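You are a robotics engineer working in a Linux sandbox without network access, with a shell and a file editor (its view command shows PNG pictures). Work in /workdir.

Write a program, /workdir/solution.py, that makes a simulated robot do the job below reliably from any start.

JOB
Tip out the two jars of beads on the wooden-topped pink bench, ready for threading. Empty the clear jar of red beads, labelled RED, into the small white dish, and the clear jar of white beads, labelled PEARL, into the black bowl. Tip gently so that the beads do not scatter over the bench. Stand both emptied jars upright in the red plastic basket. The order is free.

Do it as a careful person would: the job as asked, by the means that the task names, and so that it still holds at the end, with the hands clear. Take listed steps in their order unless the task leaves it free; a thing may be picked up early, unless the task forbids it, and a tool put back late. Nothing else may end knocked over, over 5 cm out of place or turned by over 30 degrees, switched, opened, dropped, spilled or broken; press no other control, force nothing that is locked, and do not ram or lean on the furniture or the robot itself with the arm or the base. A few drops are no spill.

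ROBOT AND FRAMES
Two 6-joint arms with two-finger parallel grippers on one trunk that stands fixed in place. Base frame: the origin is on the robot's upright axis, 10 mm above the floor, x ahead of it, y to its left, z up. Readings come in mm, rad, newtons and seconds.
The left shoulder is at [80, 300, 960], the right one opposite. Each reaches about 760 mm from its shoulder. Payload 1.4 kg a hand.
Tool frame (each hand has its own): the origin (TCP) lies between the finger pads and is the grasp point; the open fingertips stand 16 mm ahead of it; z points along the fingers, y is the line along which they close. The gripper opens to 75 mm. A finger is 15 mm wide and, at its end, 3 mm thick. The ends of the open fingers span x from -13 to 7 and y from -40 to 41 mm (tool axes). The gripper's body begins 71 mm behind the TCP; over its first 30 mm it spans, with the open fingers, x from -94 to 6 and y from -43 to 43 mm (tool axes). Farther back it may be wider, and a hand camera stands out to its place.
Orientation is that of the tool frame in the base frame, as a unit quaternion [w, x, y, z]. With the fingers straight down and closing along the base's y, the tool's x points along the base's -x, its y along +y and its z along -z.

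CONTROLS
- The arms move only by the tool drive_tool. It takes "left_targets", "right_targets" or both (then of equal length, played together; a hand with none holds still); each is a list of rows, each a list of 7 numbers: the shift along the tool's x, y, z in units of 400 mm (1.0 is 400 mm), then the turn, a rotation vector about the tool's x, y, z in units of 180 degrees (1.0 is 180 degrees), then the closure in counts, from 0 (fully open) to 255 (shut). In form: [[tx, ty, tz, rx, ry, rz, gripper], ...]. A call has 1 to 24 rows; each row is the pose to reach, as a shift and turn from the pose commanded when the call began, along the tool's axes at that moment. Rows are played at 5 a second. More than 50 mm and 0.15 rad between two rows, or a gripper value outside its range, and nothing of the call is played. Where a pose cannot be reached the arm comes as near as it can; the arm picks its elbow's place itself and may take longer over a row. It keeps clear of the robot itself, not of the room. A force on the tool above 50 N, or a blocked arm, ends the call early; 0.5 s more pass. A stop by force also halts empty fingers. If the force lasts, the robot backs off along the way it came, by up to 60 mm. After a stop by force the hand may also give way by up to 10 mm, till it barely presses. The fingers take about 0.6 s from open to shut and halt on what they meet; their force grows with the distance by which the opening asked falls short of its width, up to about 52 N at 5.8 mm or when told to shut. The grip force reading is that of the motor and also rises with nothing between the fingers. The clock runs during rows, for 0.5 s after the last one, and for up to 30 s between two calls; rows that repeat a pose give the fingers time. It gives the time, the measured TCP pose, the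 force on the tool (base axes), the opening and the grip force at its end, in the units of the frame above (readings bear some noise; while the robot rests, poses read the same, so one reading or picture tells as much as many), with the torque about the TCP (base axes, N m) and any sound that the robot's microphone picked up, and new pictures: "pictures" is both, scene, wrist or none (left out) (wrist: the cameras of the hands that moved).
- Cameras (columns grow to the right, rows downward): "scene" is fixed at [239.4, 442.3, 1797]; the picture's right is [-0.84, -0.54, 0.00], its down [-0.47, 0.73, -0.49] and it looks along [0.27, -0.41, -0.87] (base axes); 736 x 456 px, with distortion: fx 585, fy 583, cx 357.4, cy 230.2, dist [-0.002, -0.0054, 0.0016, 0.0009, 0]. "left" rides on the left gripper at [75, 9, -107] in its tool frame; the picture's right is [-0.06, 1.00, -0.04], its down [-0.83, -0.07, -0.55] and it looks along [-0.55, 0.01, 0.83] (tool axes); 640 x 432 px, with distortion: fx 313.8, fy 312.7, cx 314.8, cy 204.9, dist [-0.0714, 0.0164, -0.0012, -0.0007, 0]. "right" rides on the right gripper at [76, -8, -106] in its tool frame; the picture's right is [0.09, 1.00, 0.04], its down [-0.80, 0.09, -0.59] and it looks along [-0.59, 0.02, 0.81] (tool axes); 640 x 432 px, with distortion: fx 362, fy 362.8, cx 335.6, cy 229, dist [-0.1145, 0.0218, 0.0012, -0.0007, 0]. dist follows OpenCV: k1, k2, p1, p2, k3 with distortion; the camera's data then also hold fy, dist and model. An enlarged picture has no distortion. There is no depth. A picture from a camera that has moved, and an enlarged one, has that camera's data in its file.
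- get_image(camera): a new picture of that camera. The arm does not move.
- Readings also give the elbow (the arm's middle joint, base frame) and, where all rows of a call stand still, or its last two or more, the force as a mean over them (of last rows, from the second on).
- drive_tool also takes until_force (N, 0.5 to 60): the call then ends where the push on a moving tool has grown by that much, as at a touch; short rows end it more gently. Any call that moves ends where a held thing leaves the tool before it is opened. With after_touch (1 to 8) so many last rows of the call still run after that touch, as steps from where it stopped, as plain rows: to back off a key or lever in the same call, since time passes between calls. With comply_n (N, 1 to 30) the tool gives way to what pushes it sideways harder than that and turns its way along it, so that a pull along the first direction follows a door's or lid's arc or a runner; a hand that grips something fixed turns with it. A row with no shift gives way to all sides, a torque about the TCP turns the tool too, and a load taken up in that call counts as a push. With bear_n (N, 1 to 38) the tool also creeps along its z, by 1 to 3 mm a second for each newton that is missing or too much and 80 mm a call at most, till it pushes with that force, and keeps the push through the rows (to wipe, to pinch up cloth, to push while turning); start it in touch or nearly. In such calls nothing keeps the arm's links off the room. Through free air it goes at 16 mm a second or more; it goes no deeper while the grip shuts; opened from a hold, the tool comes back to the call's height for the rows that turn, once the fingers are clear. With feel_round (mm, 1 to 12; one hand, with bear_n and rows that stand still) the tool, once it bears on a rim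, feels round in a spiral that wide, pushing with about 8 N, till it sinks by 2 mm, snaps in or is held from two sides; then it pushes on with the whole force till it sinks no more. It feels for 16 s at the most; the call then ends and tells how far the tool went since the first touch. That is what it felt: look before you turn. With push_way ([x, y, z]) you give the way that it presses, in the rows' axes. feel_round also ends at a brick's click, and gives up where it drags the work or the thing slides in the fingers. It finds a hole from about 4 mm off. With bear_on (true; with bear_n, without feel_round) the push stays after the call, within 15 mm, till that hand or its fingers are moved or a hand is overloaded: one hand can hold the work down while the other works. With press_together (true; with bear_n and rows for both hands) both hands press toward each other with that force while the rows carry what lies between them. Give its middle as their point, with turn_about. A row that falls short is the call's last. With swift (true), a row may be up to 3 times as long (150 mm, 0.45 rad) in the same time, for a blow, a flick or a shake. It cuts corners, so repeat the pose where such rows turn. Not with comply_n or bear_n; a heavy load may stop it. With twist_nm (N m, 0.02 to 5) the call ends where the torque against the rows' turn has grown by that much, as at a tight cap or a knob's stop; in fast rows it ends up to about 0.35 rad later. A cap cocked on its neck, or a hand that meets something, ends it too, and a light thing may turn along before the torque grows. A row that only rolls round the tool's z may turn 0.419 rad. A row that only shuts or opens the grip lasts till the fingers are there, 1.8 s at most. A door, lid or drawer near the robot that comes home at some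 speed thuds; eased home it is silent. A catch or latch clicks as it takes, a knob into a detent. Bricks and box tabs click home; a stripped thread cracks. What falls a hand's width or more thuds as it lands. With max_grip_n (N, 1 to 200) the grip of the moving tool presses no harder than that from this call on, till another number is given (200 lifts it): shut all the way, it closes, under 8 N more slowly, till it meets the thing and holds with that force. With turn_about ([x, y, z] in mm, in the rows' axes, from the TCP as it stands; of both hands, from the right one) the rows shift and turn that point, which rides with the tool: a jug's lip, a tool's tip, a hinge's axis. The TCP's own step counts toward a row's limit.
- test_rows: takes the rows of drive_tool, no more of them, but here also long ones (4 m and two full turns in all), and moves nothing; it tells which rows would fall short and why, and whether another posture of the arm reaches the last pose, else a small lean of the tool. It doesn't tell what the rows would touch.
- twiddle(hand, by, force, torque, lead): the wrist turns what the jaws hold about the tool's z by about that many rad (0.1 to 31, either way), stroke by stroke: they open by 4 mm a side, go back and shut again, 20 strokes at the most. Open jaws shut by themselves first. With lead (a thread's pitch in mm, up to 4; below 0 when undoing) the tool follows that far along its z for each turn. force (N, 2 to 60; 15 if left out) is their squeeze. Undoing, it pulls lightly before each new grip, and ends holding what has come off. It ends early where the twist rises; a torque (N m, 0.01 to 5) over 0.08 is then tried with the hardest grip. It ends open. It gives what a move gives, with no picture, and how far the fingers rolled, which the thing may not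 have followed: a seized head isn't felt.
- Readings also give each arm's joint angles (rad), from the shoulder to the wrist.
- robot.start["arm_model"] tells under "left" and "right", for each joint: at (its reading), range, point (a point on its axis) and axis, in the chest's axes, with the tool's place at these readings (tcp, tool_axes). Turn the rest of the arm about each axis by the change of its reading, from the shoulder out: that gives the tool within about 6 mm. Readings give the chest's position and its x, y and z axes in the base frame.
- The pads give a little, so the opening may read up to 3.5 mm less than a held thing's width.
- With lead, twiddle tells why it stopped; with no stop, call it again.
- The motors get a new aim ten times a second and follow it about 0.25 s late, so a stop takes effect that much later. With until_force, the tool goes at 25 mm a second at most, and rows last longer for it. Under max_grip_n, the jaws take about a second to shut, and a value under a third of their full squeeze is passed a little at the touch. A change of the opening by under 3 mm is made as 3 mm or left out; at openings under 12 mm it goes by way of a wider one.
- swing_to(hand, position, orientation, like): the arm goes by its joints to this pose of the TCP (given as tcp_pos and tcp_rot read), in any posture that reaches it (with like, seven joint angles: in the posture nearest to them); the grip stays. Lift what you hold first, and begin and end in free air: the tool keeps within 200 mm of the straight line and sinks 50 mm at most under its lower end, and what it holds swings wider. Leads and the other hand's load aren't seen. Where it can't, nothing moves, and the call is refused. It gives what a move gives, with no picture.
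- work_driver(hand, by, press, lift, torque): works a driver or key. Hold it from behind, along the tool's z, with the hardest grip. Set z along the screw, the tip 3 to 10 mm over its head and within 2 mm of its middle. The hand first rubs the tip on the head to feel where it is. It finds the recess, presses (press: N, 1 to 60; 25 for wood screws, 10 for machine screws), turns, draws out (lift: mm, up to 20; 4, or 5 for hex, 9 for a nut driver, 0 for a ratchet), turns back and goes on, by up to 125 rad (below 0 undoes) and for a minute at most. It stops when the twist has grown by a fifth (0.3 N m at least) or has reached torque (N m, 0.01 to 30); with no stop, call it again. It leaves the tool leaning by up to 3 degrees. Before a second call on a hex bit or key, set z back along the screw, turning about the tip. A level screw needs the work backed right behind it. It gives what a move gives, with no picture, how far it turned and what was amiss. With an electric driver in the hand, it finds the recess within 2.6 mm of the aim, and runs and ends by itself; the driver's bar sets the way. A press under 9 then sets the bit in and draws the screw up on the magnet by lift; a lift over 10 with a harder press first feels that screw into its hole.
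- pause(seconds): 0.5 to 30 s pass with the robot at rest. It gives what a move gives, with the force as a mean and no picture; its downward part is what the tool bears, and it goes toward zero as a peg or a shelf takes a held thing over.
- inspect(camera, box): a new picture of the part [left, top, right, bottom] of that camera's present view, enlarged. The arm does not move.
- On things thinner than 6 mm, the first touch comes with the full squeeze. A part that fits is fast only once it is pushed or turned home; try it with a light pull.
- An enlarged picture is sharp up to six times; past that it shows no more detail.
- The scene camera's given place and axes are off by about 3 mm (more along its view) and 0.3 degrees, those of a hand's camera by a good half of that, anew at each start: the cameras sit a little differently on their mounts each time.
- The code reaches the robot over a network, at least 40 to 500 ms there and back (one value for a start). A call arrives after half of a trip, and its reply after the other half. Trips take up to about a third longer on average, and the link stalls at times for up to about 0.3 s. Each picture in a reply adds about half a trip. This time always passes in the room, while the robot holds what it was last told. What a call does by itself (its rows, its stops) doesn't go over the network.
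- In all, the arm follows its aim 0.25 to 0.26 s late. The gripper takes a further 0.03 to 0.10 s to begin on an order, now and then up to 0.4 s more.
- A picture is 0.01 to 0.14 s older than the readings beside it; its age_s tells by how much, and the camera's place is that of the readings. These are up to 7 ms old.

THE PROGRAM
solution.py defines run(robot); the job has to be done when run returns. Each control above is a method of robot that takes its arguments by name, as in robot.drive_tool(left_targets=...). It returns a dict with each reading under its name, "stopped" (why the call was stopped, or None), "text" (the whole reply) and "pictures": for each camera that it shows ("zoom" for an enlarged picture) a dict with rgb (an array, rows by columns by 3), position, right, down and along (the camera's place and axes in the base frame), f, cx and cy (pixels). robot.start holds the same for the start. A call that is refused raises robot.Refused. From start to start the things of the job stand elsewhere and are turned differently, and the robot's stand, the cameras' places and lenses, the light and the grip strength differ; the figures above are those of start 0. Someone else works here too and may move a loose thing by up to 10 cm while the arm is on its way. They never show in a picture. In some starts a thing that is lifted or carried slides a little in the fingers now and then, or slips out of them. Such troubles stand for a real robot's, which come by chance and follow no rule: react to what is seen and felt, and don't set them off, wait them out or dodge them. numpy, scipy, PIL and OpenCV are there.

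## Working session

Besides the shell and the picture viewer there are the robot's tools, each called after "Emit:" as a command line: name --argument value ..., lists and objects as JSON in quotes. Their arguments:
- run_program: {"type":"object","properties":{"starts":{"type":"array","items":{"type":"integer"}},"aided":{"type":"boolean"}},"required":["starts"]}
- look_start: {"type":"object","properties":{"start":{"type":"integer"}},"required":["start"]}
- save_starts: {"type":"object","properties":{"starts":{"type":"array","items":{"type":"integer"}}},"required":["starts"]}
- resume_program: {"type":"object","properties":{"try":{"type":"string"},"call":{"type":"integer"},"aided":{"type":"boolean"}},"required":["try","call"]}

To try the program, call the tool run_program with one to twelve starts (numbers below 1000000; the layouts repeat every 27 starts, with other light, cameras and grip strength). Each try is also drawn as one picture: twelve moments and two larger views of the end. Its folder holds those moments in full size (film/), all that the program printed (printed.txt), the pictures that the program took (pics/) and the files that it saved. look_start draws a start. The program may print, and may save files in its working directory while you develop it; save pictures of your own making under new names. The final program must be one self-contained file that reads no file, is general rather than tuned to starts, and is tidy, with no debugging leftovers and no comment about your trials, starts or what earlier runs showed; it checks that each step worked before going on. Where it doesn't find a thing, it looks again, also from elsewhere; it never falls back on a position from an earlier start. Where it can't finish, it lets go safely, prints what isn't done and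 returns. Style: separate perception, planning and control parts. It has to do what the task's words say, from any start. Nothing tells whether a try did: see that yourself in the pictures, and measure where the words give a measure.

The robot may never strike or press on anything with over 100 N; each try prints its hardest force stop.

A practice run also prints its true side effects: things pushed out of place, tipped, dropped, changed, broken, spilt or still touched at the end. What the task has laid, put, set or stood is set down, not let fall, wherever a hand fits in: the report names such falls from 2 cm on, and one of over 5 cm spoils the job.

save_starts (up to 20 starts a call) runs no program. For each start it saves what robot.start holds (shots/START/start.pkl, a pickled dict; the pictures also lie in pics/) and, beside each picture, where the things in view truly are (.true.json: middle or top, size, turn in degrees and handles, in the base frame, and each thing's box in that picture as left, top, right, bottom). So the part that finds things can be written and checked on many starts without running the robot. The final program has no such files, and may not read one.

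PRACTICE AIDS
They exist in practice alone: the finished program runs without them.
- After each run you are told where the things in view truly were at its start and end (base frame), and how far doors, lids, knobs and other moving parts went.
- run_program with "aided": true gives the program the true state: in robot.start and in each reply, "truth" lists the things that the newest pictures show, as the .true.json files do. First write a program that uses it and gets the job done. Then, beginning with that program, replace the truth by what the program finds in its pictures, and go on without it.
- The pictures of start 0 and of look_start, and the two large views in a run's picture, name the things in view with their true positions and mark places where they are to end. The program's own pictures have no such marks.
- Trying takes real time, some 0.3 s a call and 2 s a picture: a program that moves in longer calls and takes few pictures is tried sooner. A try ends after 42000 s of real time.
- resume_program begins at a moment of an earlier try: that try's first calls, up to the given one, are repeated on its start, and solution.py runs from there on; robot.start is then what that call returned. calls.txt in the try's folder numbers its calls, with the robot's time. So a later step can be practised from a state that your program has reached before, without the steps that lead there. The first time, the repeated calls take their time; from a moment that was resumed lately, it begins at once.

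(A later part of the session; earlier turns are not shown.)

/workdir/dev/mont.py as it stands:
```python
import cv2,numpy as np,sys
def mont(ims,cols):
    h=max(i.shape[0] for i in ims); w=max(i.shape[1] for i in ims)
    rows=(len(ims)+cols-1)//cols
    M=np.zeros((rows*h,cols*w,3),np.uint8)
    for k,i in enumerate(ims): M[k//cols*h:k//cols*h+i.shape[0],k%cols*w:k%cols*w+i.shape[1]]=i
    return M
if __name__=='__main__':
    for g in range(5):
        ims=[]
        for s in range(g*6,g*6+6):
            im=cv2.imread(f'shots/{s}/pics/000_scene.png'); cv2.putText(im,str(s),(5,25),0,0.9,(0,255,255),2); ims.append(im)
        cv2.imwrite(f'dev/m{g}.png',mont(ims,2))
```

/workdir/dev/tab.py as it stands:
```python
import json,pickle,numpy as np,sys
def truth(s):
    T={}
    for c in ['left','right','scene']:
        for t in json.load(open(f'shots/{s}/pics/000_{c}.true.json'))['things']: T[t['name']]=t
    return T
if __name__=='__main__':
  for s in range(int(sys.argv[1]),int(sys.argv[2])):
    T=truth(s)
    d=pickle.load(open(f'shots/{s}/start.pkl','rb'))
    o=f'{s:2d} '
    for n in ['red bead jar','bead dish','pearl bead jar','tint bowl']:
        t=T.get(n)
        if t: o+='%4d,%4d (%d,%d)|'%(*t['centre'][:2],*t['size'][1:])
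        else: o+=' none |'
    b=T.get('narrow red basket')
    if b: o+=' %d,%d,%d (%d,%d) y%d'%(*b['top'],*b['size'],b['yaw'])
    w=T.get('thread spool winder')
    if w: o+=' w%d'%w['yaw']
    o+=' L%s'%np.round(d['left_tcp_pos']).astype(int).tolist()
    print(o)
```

```bash
cd /workdir/runs/003_start0; ls . pics film; head -c 3800 printed.txt; cat calls.txt | head -8 | cut -c1-200
```

```text
.:
calls.txt
film
film.png
log.pkl
pics
printed.txt
solution.py

film:
00_0s.png
01_2s.png
02_2s.png
03_3s.png
04_4s.png
05_4s.png
06_5s.png
07_5s.png
08_8s.png
09_10s.png
10_10s.png
11_10s.png

pics:
000_left.json
000_left.png
000_right.json
000_right.png
000_scene.json
000_scene.png
001_zoom.json
001_zoom.png
002_zoom.json
002_zoom.png
003_zoom.json
003_zoom.png
004_left.json
004_left.png
004_right.json
004_right.png
004_scene.json
004_scene.png
006_left.json
006_left.png
007_scene.json
007_scene.png
008_zoom.json
008_zoom.png
010_left.json
010_left.png
011_scene.json
011_scene.png
012_zoom.json
012_zoom.png
014_left.json
014_left.png
015_scene.json
015_scene.png
016_zoom.json
016_zoom.png
018_left.json
018_left.png
019_scene.json
019_scene.png
020_zoom.json
020_zoom.png
022_left.json
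022_left.png
023_scene.json
023_scene.png
024_zoom.json
024_zoom.png
/workdir/runs/003_start0 ['.link', 'solution.py', 'printed.txt', 'pics'] 2
[{'name': 'red bead jar', 'centre': [653.0, 28.0, 890.0], 'size': [72.0, 70.0, 100.0], 'yaw': 134.0, 'tilt': 0, 'foot_top_z': [840.0, 940.0]}, {'name': 'bead dish', 'centre': [394.0, 139.0, 860.0], 'size': [90.0, 88.0, 40.0], 'yaw': 30.0, 'tilt': 0, 'foot_top_z': [840.0, 881.0]}, {'name': 'narrow red basket', 'top': [458.0, -219.0, 844.0], 'size': [158.0, 248.0], 'yaw': 171.0}, {'name': 'pearl bead jar', 'centre': [814.0, 195.0, 890.0], 'size': [72.0, 70.0, 100.0], 'yaw': 171.0, 'tilt': 0, 'foot_top_z': [840.0, 940.0]}, {'name': 'tint bowl', 'centre': [504.0, 25.0, 868.0], 'size': [100.0, 98.0
>> inspect {'camera': 'scene', 'box': [230, 150, 350, 240]} 1.4s
   {'t': None, 'stopped': None, 'left_tcp_pos': None, 'left_tcp_rot': None, 'left_joint angles': None, 'left_wrist_force': None}
5.02 times; it has an f, cx and cy of its own
{'position': array([ 239.4,  442.3, 1797. ]), 'right': array([-0.8411, -0.5409,  0.    ]), 'down': array([-0.4715,  0.7333, -0.4899]), 'along': array([ 0.265 , -0.412 , -0.8718]), 'f': 2938.2, 'cx': 706.9, 'cy': 404.9, 'age_s': 0.067, 'rgb': (454, 736, 3)}
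>> inspect {'camera': 'scene', 'box': [100, 180, 220, 270]} 0.9s
   {'t': None, 'stopped': None, 'left_tcp_pos': None, 'left_tcp_rot': None, 'left_joint angles': None, 'left_wrist_force': None}
>> inspect {'camera': 'scene', 'box': [460, 30, 660, 200]} 0.9s
   {'t': None, 'stopped': None, 'left_tcp_pos': None, 'left_tcp_rot': None, 'left_joint angles': None, 'left_wrist_force': None}
>> drive_tool {'pictures': 'both'} 3.9s
   {'t': 2.0, 'stopped': None, 'left_tcp_pos': [402.1, 297.4, 1010.7], 'left_tcp_rot': [0.018, 0.005, 1.0, -0.003], 'left_joint angles': [0.005, 0.433, 0.0, 1.166, 1.506, 1.566, -0.005], 'left_wrist_force': [-2.4, -0.4, -1.6]}
t: 2.0
left_tcp_pos: [402.1, 297.4, 1010.7]
left_tcp_rot: [0.018, 0.005, 1.0, -0.003]
left_wrist_force: [-2.4, -0.4, -1.6]
left_wrist_torque: [-0.03, -0.18, 0.01]
left_opening: 75.0
left_grasp_force: 0.0
left_joint angles: [0.005, 0.433, 0.0, 1.166, 1.506, 1.566, -0.005]
left_elbow: [191.1, 299.0, 1199.9]
left hand out of reach, approached as far as the arm can: row 4 (row 4: joint 4 at its end (1 is at the shoulder); short by 34.0 mm and 0.0 rad)
right_tcp_pos: [305.1, -301.0, 1033.6]
right_tcp_rot: [0.003, 0.0, 1.0, -0.003]
right_wrist_force: [-3.8, 0.6, -2.1]
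right_wrist_torque: [-0.03, -0.08, 0.0]
right_opening: 75.0
right_grasp_force: 0.0
right_joint angles: [0.0, 0.077, 0.0, 1.531, 1.527, 1.576, 0.0]
right_elbow: [99.9, -299.8, 1223.1]
right hand out of reach, approached as far as the arm can: row 4 (row 4: joint 4 at its end (1 is at the shoulder); short by 10.0 mm and 0.0 rad)
left joints allow a turn about the tool's z of: [2.094, -2.094]
right joints allow a turn about the tool's z of: [2.094, -2.094]
chest position: [-0.1, -0.1, 960.0]
chest axes: [[1.0, 0.0, 0.0], [0.0, 1.0, 0.0], [0.0, 0.0, 1.0]]
REFUSED swing_to {'hand': 'left', 'position': [420, 250, 1100], 'orientation': [0.08682408883346521, 0.08682408883346517, 0.992403876506104, -0.007596123493895973]} it found no way there; nothing moved
>> get_image {'camera': 'left'} 0.8s
   {'t': None, 'stopped': None, 'left_tcp_pos': None, 'left_tcp_rot': None, 'left_joint angles': None, 'left_wrist_force': None}
>> get_image {'camera': 'scene'} 1.1s
   {'t': None, 'stopped': None, 'left_tcp_pos': None, 'left_tcp_rot': None, 'left_joint angles': None, 'left_wrist_force': None}
>> inspect {'camera': 'scene', 'box': [175, 180, 475, 420]} 1.0s
   {'t': None, 'stopped': None, 'left_tcp_pos': None, 'left_tcp_rot': None, 'left_joint angles': None, 'left_wrist_force': None}
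REFUSED swing_to {'hand': 'left', 'position': [450, 100, 1100], 'orientation': [0.17298739392508952, 0.085831651177431 0.1 s inspect
2 0.3 s inspect
3 0.5 s inspect
4 2.0 s drive_tool
5 2.5 s get_image
6 2.8 s get_image
7 3.0 s inspect
8 3.4 s get_image
```

```bash
cd /workdir; cat > dev/m.py <<'E'
import sys,cv2,os
sys.path.insert(0,'/workdir/dev')
from mont import mont
cols=int(sys.argv[1]); sc=float(sys.argv[2]); ims=[]
for f in sys.argv[3:]:
    im=cv2.imread(f)
    if ('left' in f or 'right' in f) and 'pics' in f: im=im[::-1,::-1].copy()
    im=cv2.resize(im,None,fx=sc,fy=sc,interpolation=cv2.INTER_AREA if sc<1 else cv2.INTER_CUBIC)
    cv2.putText(im,os.path.basename(f)[:-4],(3,14),0,0.5,(0,255,255),1); ims.append(im)
cv2.imwrite('/workdir/dev/v.png',mont(ims,cols))
E
cd runs/003_start0/pics; python3 /workdir/dev/m.py 2 1 001_zoom.png 002_zoom.png 003_zoom.png 016_zoom.png 020_zoom.png 024_zoom.png; cp /workdir/dev/v.png /workdir/dev/v1.png;  python3 /workdir/dev/m.py 2 1 004_left.png 004_right.png 014_left.png 018_left.png
```

```text
(no output)
```

View /workdir/dev/v1.png

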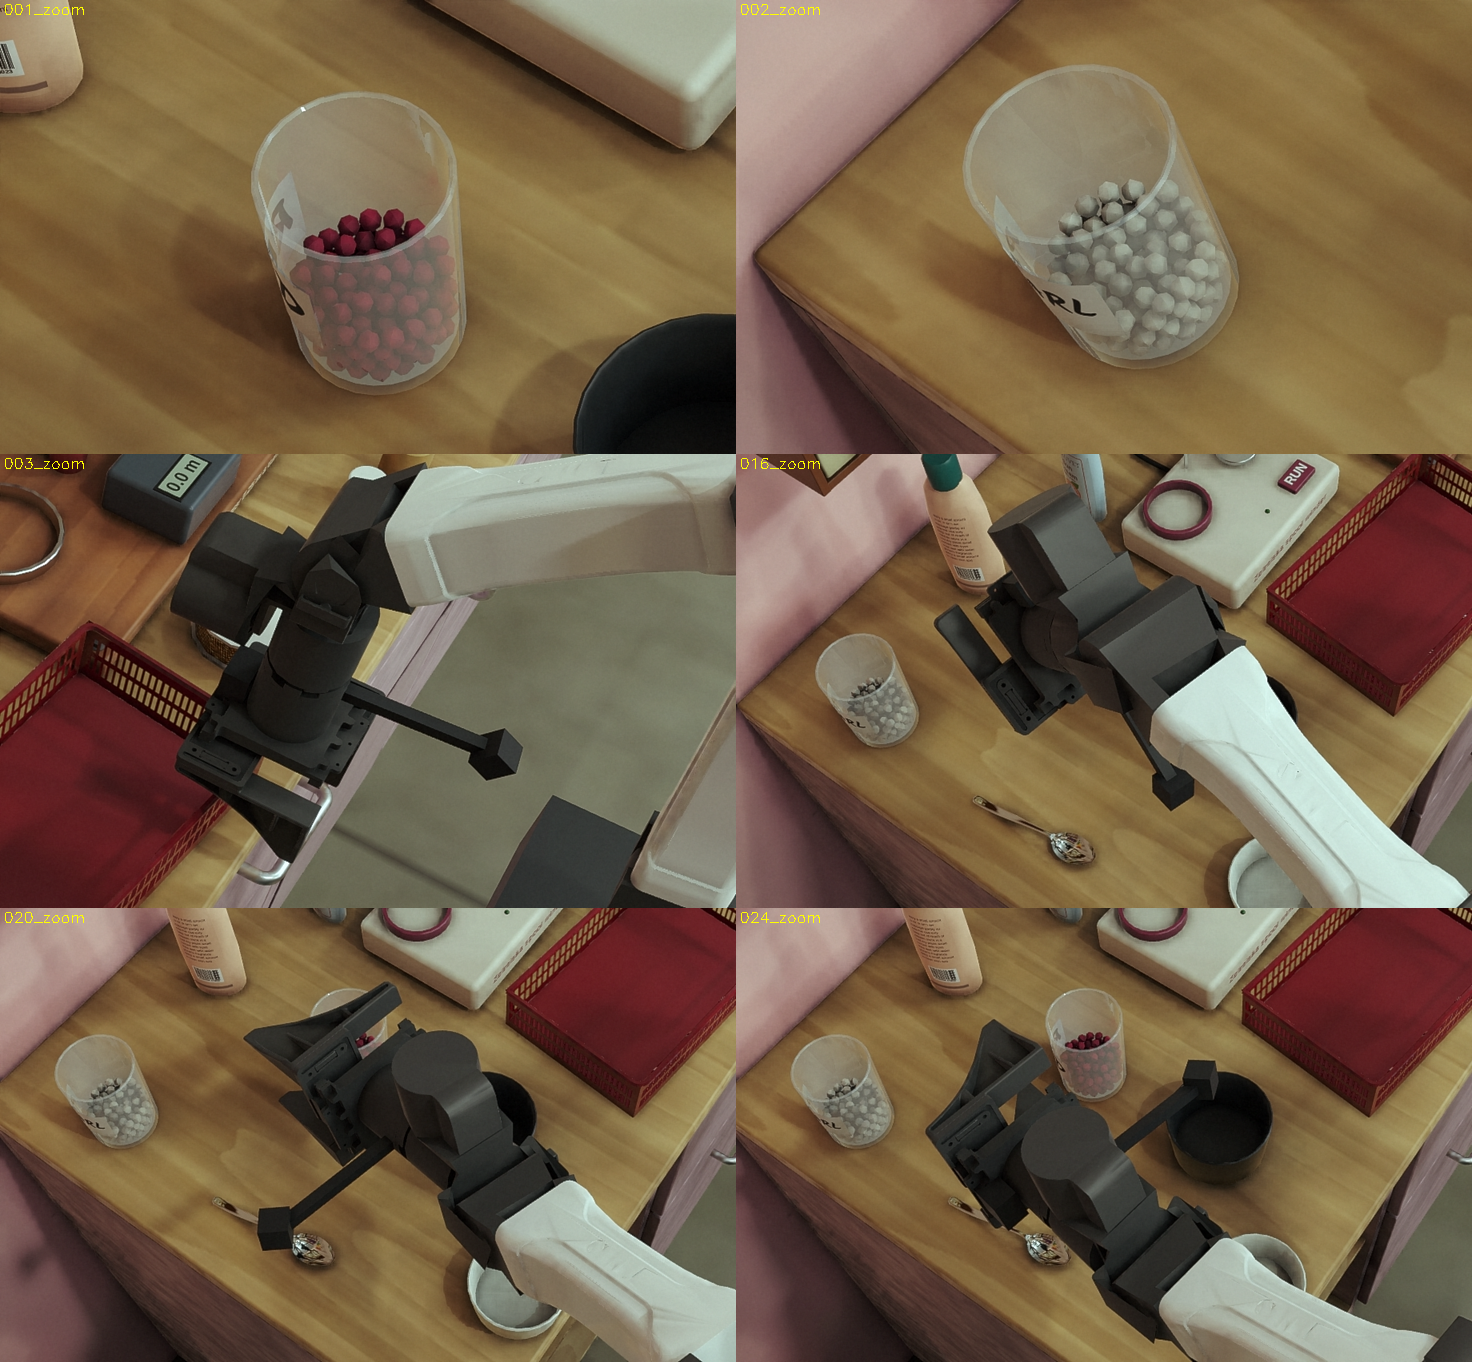

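View /workdir/dev/v.png

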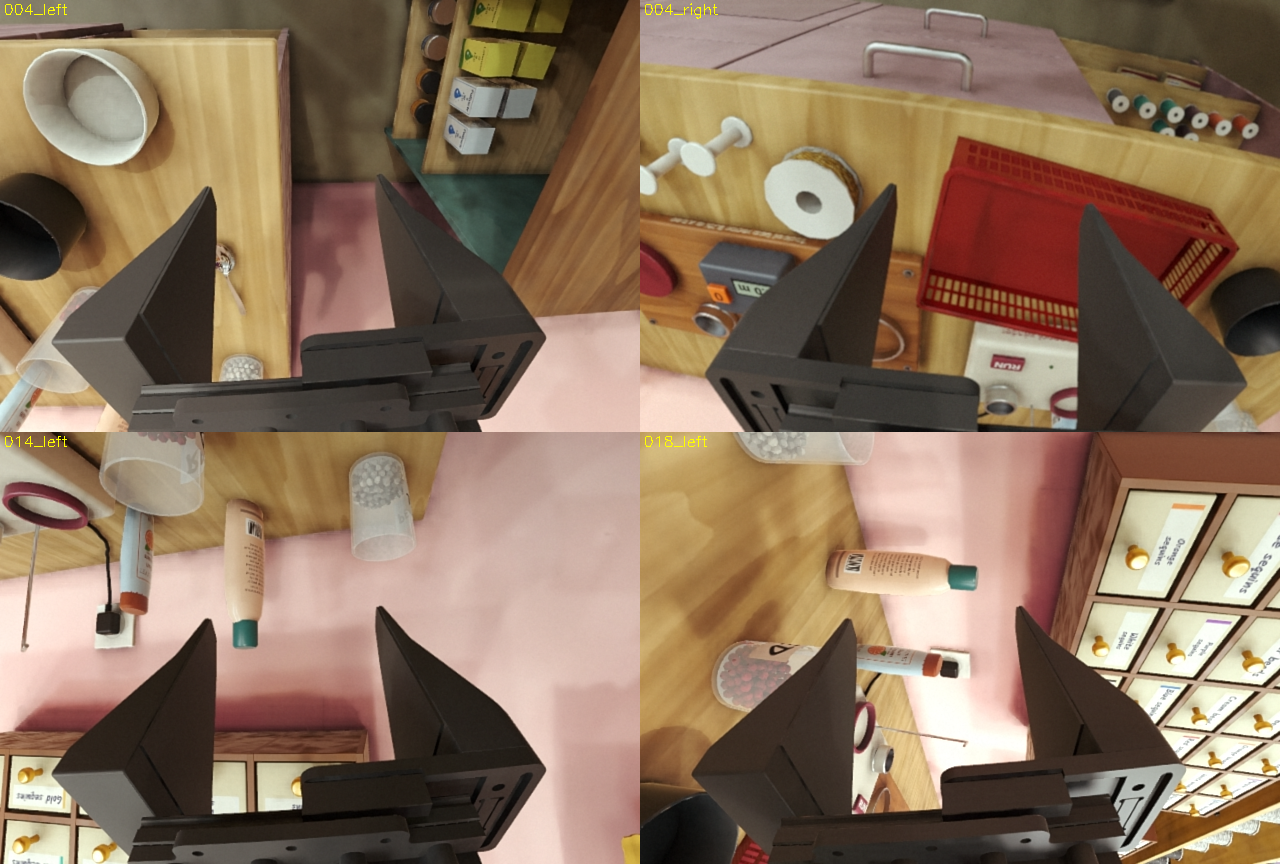

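```bash
cd /workdir
cat > dev/base.py <<'E'
import numpy as np, cv2
from scipy.spatial.transform import Rotation
def rot(axis, angle):
    angle=np.asarray(angle,float); c,s=np.cos(angle),np.sin(angle)
    R=np.zeros(angle.shape+(3,3)); i,j=(axis+1)%3,(axis+2)%3
    R[...,axis,axis]=1; R[...,i,i]=c; R[...,j,j]=c; R[...,j,i]=s; R[...,i,j]=-s
    return R
def pose(R,p):
    R=np.asarray(R,float); p=np.asarray(p,float)
    T=np.zeros(np.broadcast_shapes(R.shape[:-2],p.shape[:-1])+(4,4)); T[...,:3,:3]=R; T[...,:3,3]=p; T[...,3,3]=1
    return T
def toolR(head,pitch,roll=0):
    return rot(2,np.radians(head))@rot(1,np.radians(90+np.asarray(pitch)))@rot(2,np.radians(roll))
def quat(R):
    q=Rotation.from_matrix(R).as_quat(); return [float(q[3]),float(q[0]),float(q[1]),float(q[2])]
def readT(r,h):
    q=r[h+'_tcp_rot']; return pose(Rotation.from_quat([q[1],q[2],q[3],q[0]]).as_matrix(),r[h+'_tcp_pos'])
def rv(R): return Rotation.from_matrix(R).as_rotvec()
def ex(v): return Rotation.from_rotvec(v).as_matrix()
class Kin:
    def __init__(s,start,hand):
        m=start['arm_model'][hand]; s.sign=m['axis'][0][2]
        P=np.array(m['point'])+start['chest position']; tcp=np.array(m['tcp'])+start['chest position']
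        a=s.angles(m['at'])
        s.base=np.r_[P[0,:2],P[1,2]]; s.off=np.linalg.norm(P[1,:2]-P[0,:2])
        s.L1=np.linalg.norm(P[3]-P[1]); s.L2=np.linalg.norm(P[4]-P[3])
        d=rot(2,-a[0])@(P[4]-P[3]); s.crank=a[1]+a[2]-np.arctan2(d[0],d[2])
        R4=rot(2,a[0])@rot(1,a[1:4].sum()); s.L3=(P[5]-P[4])@R4[:,2]
        R=R4@rot(0,a[4])@rot(2,a[5]); s.tool=R.T@(tcp-P[4]-s.L3*R4[:,2])
        r=np.array(m['range']); l=np.sort([s.angles(r[:,0]),s.angles(r[:,1])],0); s.lo,s.hi=l
    def angles(s,q): return np.array([s.sign*q[0],q[1],q[3],q[4],s.sign*(q[5]-np.pi/2),s.sign*q[6]])
    def fk(s,a,full=False):
        a=np.asarray(a); Rz=rot(2,a[...,0])
        def d(t): return (Rz@np.stack([np.sin(t),0*t,np.cos(t)],-1)[...,None])[...,0]
        sh=s.base+s.off*Rz[...,0]; el=sh+s.L1*d(a[...,1]); wr=el+s.L2*d(a[...,1]+a[...,2]-s.crank)
        th=a[...,1:4].sum(-1); w5=wr+s.L3*d(th); R4=Rz@rot(1,th); R=R4@rot(0,a[...,4])@rot(2,a[...,5])
        T=pose(R,w5+R@s.tool)
        return (T,sh,el,wr,w5,R4) if full else T
    def ik(s,T):
        R=T[...,:3,:3]; W=T[...,:3,3]-R@s.tool-s.base
        a1=np.arctan2(W[...,1],W[...,0]); M=rot(2,-a1)@R
        a5=np.arcsin(np.clip(-M[...,1,2],-1,1)); th=np.arctan2(M[...,0,2],M[...,2,2])%(2*np.pi); a6=np.arctan2(M[...,1,0],M[...,1,1])
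        r=np.hypot(W[...,0],W[...,1])-s.off-s.L3*np.sin(th); z=W[...,2]-s.L3*np.cos(th); D=np.hypot(r,z)
        b=np.arccos(np.clip((D*D-s.L1**2-s.L2**2)/(2*s.L1*s.L2),-1,1))
        a2=np.arctan2(r,z)-np.arctan2(s.L2*np.sin(b),s.L1+s.L2*np.cos(b)); a3=b+s.crank
        a=np.stack([a1,a2,a3,th-a2-a3,a5,a6],-1)
        return a,np.minimum(a-s.lo,s.hi-a).min(-1),s.L1+s.L2-D
class Cam:
    def __init__(s,p):
        s.rgb=p['rgb']; R=np.c_[p['right'],p['down'],p['along']]; u,_,v=np.linalg.svd(R); s.T=pose(u@v,p['position'])
        s.K=np.array([[p['f'],0,p['cx']],[0,p.get('fy',p['f']),p['cy']],[0,0,1]]); s.dist=np.array(p.get('dist',np.zeros(5)),float)
    def proj(s,P,T=None):
        T=s.T if T is None else T
        c=(np.asarray(P,float)-T[:3,3])@T[:3,:3]; z=np.maximum(c[...,2],1e-3); x=c[...,0]/z; y=c[...,1]/z
        r2=np.minimum(x*x+y*y,4); k1,k2,p1,p2,k3=s.dist; g=1+r2*(k1+r2*(k2+r2*k3))
        return np.stack([s.K[0,0]*(x*g+2*p1*x*y+p2*(r2+2*x*x))+s.K[0,2],s.K[1,1]*(y*g+p1*(r2+2*y*y)+2*p2*x*y)+s.K[1,2]],-1)
def ring(c,r,z,n=72):
    a=np.linspace(0,2*np.pi,n,endpoint=False); return np.c_[c[0]+r*np.cos(a),c[1]+r*np.sin(a),np.full(n,z)]
def draw(im,uv,col=(0,255,0)):
    for u,v in uv:
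        if 0<=u<im.shape[1]-1 and 0<=v<im.shape[0]-1: im[int(round(v)),int(round(u))]=col
E
cat > dev/t1.py <<'E'
import sys,pickle; sys.path.insert(0,'dev')
from base import *; from mont import mont
log=pickle.load(open('runs/003_start0/log.pkl','rb')); st=log[0][2]
K={h:Kin(st,h) for h in ['left','right']}
for h in K: print({k:np.round(v,3) for k,v in vars(K[h]).items()})
T={t['name']:t for t in st['truth']}
ims=[]
for n,k,r in log:
    if 'left_tcp_pos' in r:
        for h in K:
            A=readT(r,h); B=K[h].fk(K[h].angles(r[h+'_joint angles'])); D=np.linalg.inv(B)@A
            print(h,D[:3,3].round(1),np.degrees(rv(D[:3,:3])).round(2),(K[h].ik(A)[0]-K[h].angles(r[h+'_joint angles'])).round(3))
    if 'left' in r.get('pictures',{}):
        c=Cam(r['pictures']['left']); im=c.rgb[...,::-1].copy()
        for nm in ['red bead jar','pearl bead jar','bead dish','tint bowl']:
            t=T[nm]
            for z in t['foot_top_z']: draw(im,c.proj(ring(t['centre'],t['size'][1]/2,z,300)))
        ims.append(im)
cv2.imwrite('dev/v.png',mont([ims[i] for i in (1,4,5,6)],2))
E
python3 dev/t1.py
```

```text
{'sign': np.float64(-1.0), 'base': array([ 59.9, 299.9, 960. ]), 'off': np.float64(20.0), 'L1': np.float64(263.992), 'L2': np.float64(252.228), 'crank': np.float64(0.24), 'L3': np.float64(73.94), 'tool': array([ 4.40530e+01, -7.20000e-02,  1.66293e+02]), 'lo': array([-3.019, -1.536,  0.035, -1.536, -1.536, -2.059]), 'hi': array([2.583, 2.059, 3.054, 1.536, 1.536, 2.059])}
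{'sign': np.float64(1.0), 'base': array([  59.9, -300.1,  960. ]), 'off': np.float64(20.0), 'L1': np.float64(264.049), 'L2': np.float64(252.239), 'crank': np.float64(0.24), 'L3': np.float64(74.021), 'tool': array([4.40260e+01, 7.50000e-02, 1.66359e+02]), 'lo': array([-2.583, -1.536,  0.035, -1.536, -1.536, -2.059]), 'hi': array([3.019, 2.059, 3.054, 1.536, 1.536, 2.059])}
left [ 0.1 -0.3 -0.2] [ 0.07  0.09 -0.  ] [-0.     0.001 -0.002  0.003  0.001 -0.   ]
right [ 0.1 -0.1 -0.1] [ 0.05  0.03 -0.  ] [ 0.     0.    -0.001  0.001  0.001  0.   ]
left [-0.1 -0.1  0.3] [ 0.07  0.03 -0.01] [ 0.     0.001  0.    -0.     0.001  0.   ]
right [-0.3 -0.1 -0.2] [ 0.05  0.03 -0.  ] [ 0.     0.002 -0.002  0.001  0.001  0.   ]
left [-0.1  0.1  0.4] [-0.01 -0.07  0.04] [ 0.    -0.     0.002 -0.003 -0.     0.001]
right [-0.3 -0.1 -0.2] [ 0.05  0.03 -0.  ] [ 0.     0.002 -0.002  0.001  0.001  0.   ]
left [-0.1  0.7 -0.1] [-0.12 -0.07 -0.08] [ 0.    -0.001 -0.    -0.001  0.001 -0.001]
right [-0.3  0.1 -0.2] [ 0.05  0.03 -0.  ] [ 0.001  0.002 -0.002  0.001  0.001  0.001]
left [-0.1 -0.  -0. ] [ 0.03  0.13 -0.03] [ 0.001  0.001 -0.    -0.001  0.004 -0.   ]
right [-0.3  0.1 -0.2] [ 0.05  0.03 -0.  ] [ 0.001  0.002 -0.002  0.001  0.001  0.001]
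```

View /workdir/dev/v.png

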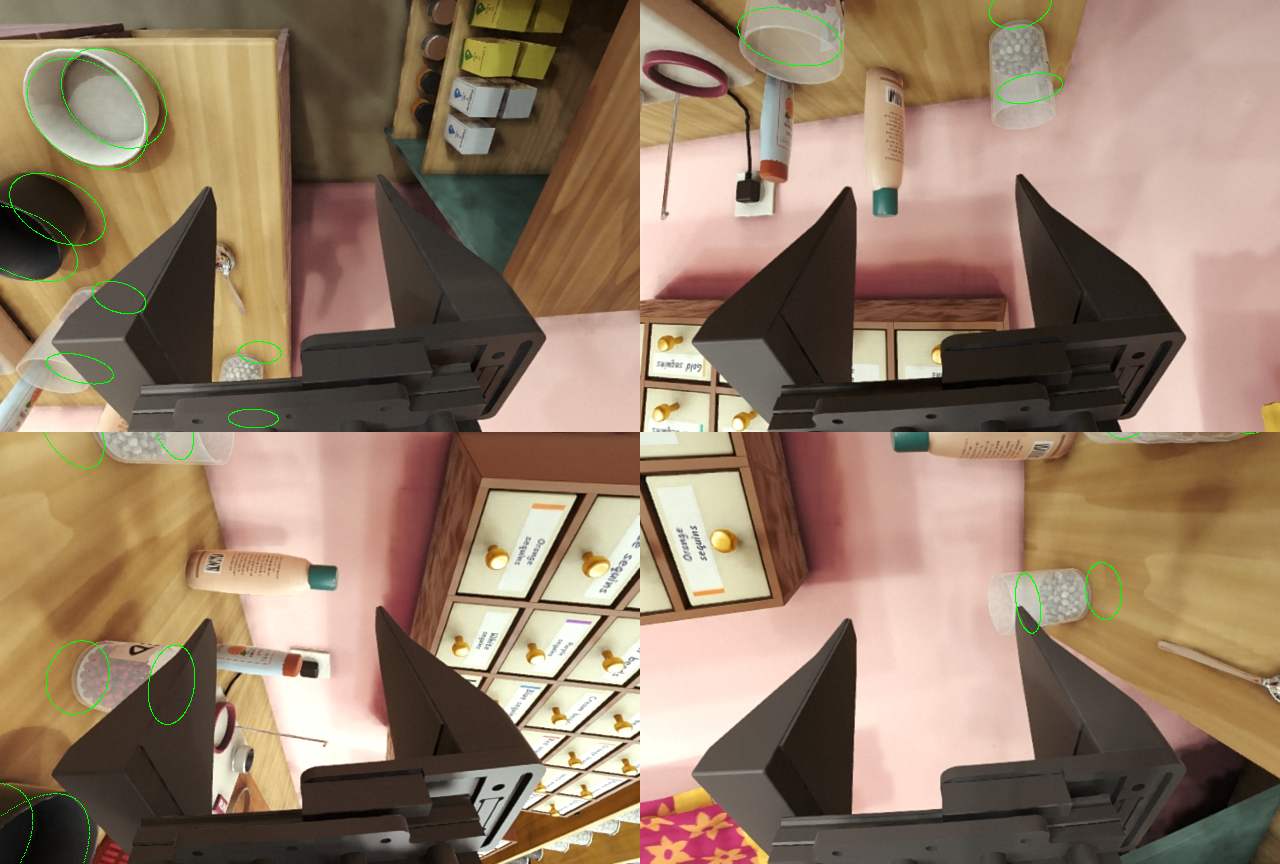

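```bash
cd /workdir; cat > dev/mover.py <<'E'
import pickle,time
class Rec:
    def __init__(s,robot): s.r=robot; s.log=[('start',{},robot.start)]; s.start=robot.start; s.Refused=robot.Refused
    def __getattr__(s,n):
        def f(**k):
            r=getattr(s.r,n)(**k); s.log.append((n,k,r)); return r
        return f
    def save(s): pickle.dump(s.log,open('log.pkl','wb'))
class Arm:
    def __init__(s,robot,hand):
        s.r=robot; s.h=hand; s.k=Kin(robot.start,hand); s.cmd=readT(robot.start,hand); s.grip=0; s.last=robot.start
    def play(s,Ts,**kw):
        for i in range(0,len(Ts),24):
            rows=[]
            for T in Ts[i:i+24]:
                D=np.linalg.inv(s.cmd)@T; rows.append([*map(float,D[:3,3]/400),*map(float,rv(D[:3,:3])/np.pi),s.grip])
            k=dict(kw)
            if i+24<len(Ts): k.pop('pictures',None)
            r=s.r.drive_tool(**{s.h+'_targets':rows},**k); s.cmd=T; s.last=r; r['cmd']=T.copy()
            if r['stopped'] or 'reach' in r['text']: print('STOP',r['stopped'],[l for l in r['text'].split('\n') if 'reach' in l])
            if r['stopped']: break
        return r
    def steps(s,fine,mm=40,rad=0.12):
        d=np.linalg.norm(np.diff(fine[:,:3,3],axis=0),axis=1)/mm; a=np.linalg.norm(rv(fine[:-1,:3,:3].transpose(0,2,1)@fine[1:,:3,:3]),axis=1)/rad
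        c=np.r_[0,np.cumsum(np.maximum(d,a))]; n=max(1,int(np.ceil(c[-1])))
        i=np.minimum(np.searchsorted(c,np.linspace(0,c[-1],n+1)[1:]),len(fine)-1); i[-1]=len(fine)-1
        return fine[i]
    def joint(s,T,mm=40,rad=.12,**kw):
        a=s.k.ik(s.cmd)[0]; b=s.k.ik(T)[0]
        return s.play(s.steps(s.k.fk(np.linspace(a,b,600)),mm,rad),**kw)
    def line(s,T,mm=40,rad=.12,**kw):
        t=np.linspace(0,1,600)[:,None]; A=s.cmd
        return s.play(s.steps(pose(A[:3,:3]@ex(t*rv(A[:3,:3].T@T[:3,:3])),A[:3,3]*(1-t)+T[:3,3]*t),mm,rad),**kw)
    @property
    def T(s): return readT(s.last,s.h)
E
cat > dev/e2.py <<'E'
def run(robot):
    robot=Rec(robot)
    try: main(robot)
    finally: robot.save()
def main(robot):
    T={t['name']:t for t in robot.start['truth']}
    C=np.array([T[n]['centre'] for n in ['red bead jar','pearl bead jar','bead dish','tint bowl']])
    rng=np.random.default_rng(1)
    pts=np.array([[0,40,16,1],[0,-40,16,1],[100,0,-120,1],[-100,70,-70,1],[-100,-70,-70,1],[-44,0,-240,1]]).T
    for h,n in (('left',26),('right',14)):
        A=Arm(robot,h); k=A.k; sy=1 if h=='left' else -1
        cam=Cam(robot.start['pictures'][h]); M=np.linalg.inv(A.cmd)@cam.T
        up=A.cmd.copy(); up[2,3]+=90; A.line(up)
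        home=pose(toolR(0,50),[400,300*sy,1130]); A.joint(home)
        cur=k.ik(home)[0]
        def ok(a,b):
            P=(k.fk(np.linspace(a,b,20))@pts); return P[:,2].min()>1045 and P[:,0].max()<700 and P[:,0].min()>170 and (sy*P[:,1]).min()>-120 and (sy*P[:,1]).max()<480
        got=0
        while got<n:
            a=rng.uniform(k.lo+.08,k.hi-.08,(4000,6)); a[:,0]=rng.uniform(-1,1,4000); a[:,2]=rng.uniform(.5,2.6,4000); a[:,1]=rng.uniform(-.6,1.2,4000)
            Tc=k.fk(a)@M; c=np.einsum('nji,nkj->nki',Tc[:,:3,:3],C[None]-Tc[:,None,:3,3]); x=c[...,0]/c[...,2]; y=c[...,1]/c[...,2]
            vis=(c[...,2]>100)&(abs(x)<.85)&(y>-.55)&((y<-.05)|((abs(x)<.2)&(y<.3))|((abs(x)>.6)&(y<.1)))
            for b in a[vis.sum(1)>=(4 if got%2 else 3)]:
                if ok(cur,b) and ok(b,k.ik(home)[0]):
                    A.joint(k.fk(b),pictures='wrist'); cur=b; got+=1; break
        A.joint(home)
        if h=='left':
            G=pose(toolR(-15,30),[680,140,1080]); A.joint(G)
            for d in [(0,1,0)]*8+[(0,-1,0)]*10+[(0,0,10)]*3+[(2,0,0)]*5+[(-2,0,0)]*8+[(0,0,0)]*2:
                r=A.play([A.cmd@pose(np.eye(3),d)]); D=np.linalg.inv(G)@A.T
                print((np.linalg.inv(G)@A.cmd)[:3,3].round(1),D[:3,3].round(1),(1000*(k.angles(r[h+'_joint angles'])-k.ik(A.cmd)[0])).round(0),r[h+'_wrist_force'])
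            A.joint(pose(toolR(40,50),[300,500,1130]))
    for b in ([80,140,320,290],[250,150,490,370],[250,20,560,210],[0,0,300,190]): robot.inspect(camera='scene',box=b)
E
cat dev/base.py dev/mover.py dev/e2.py > solution.py
```

```text
(no output)
```

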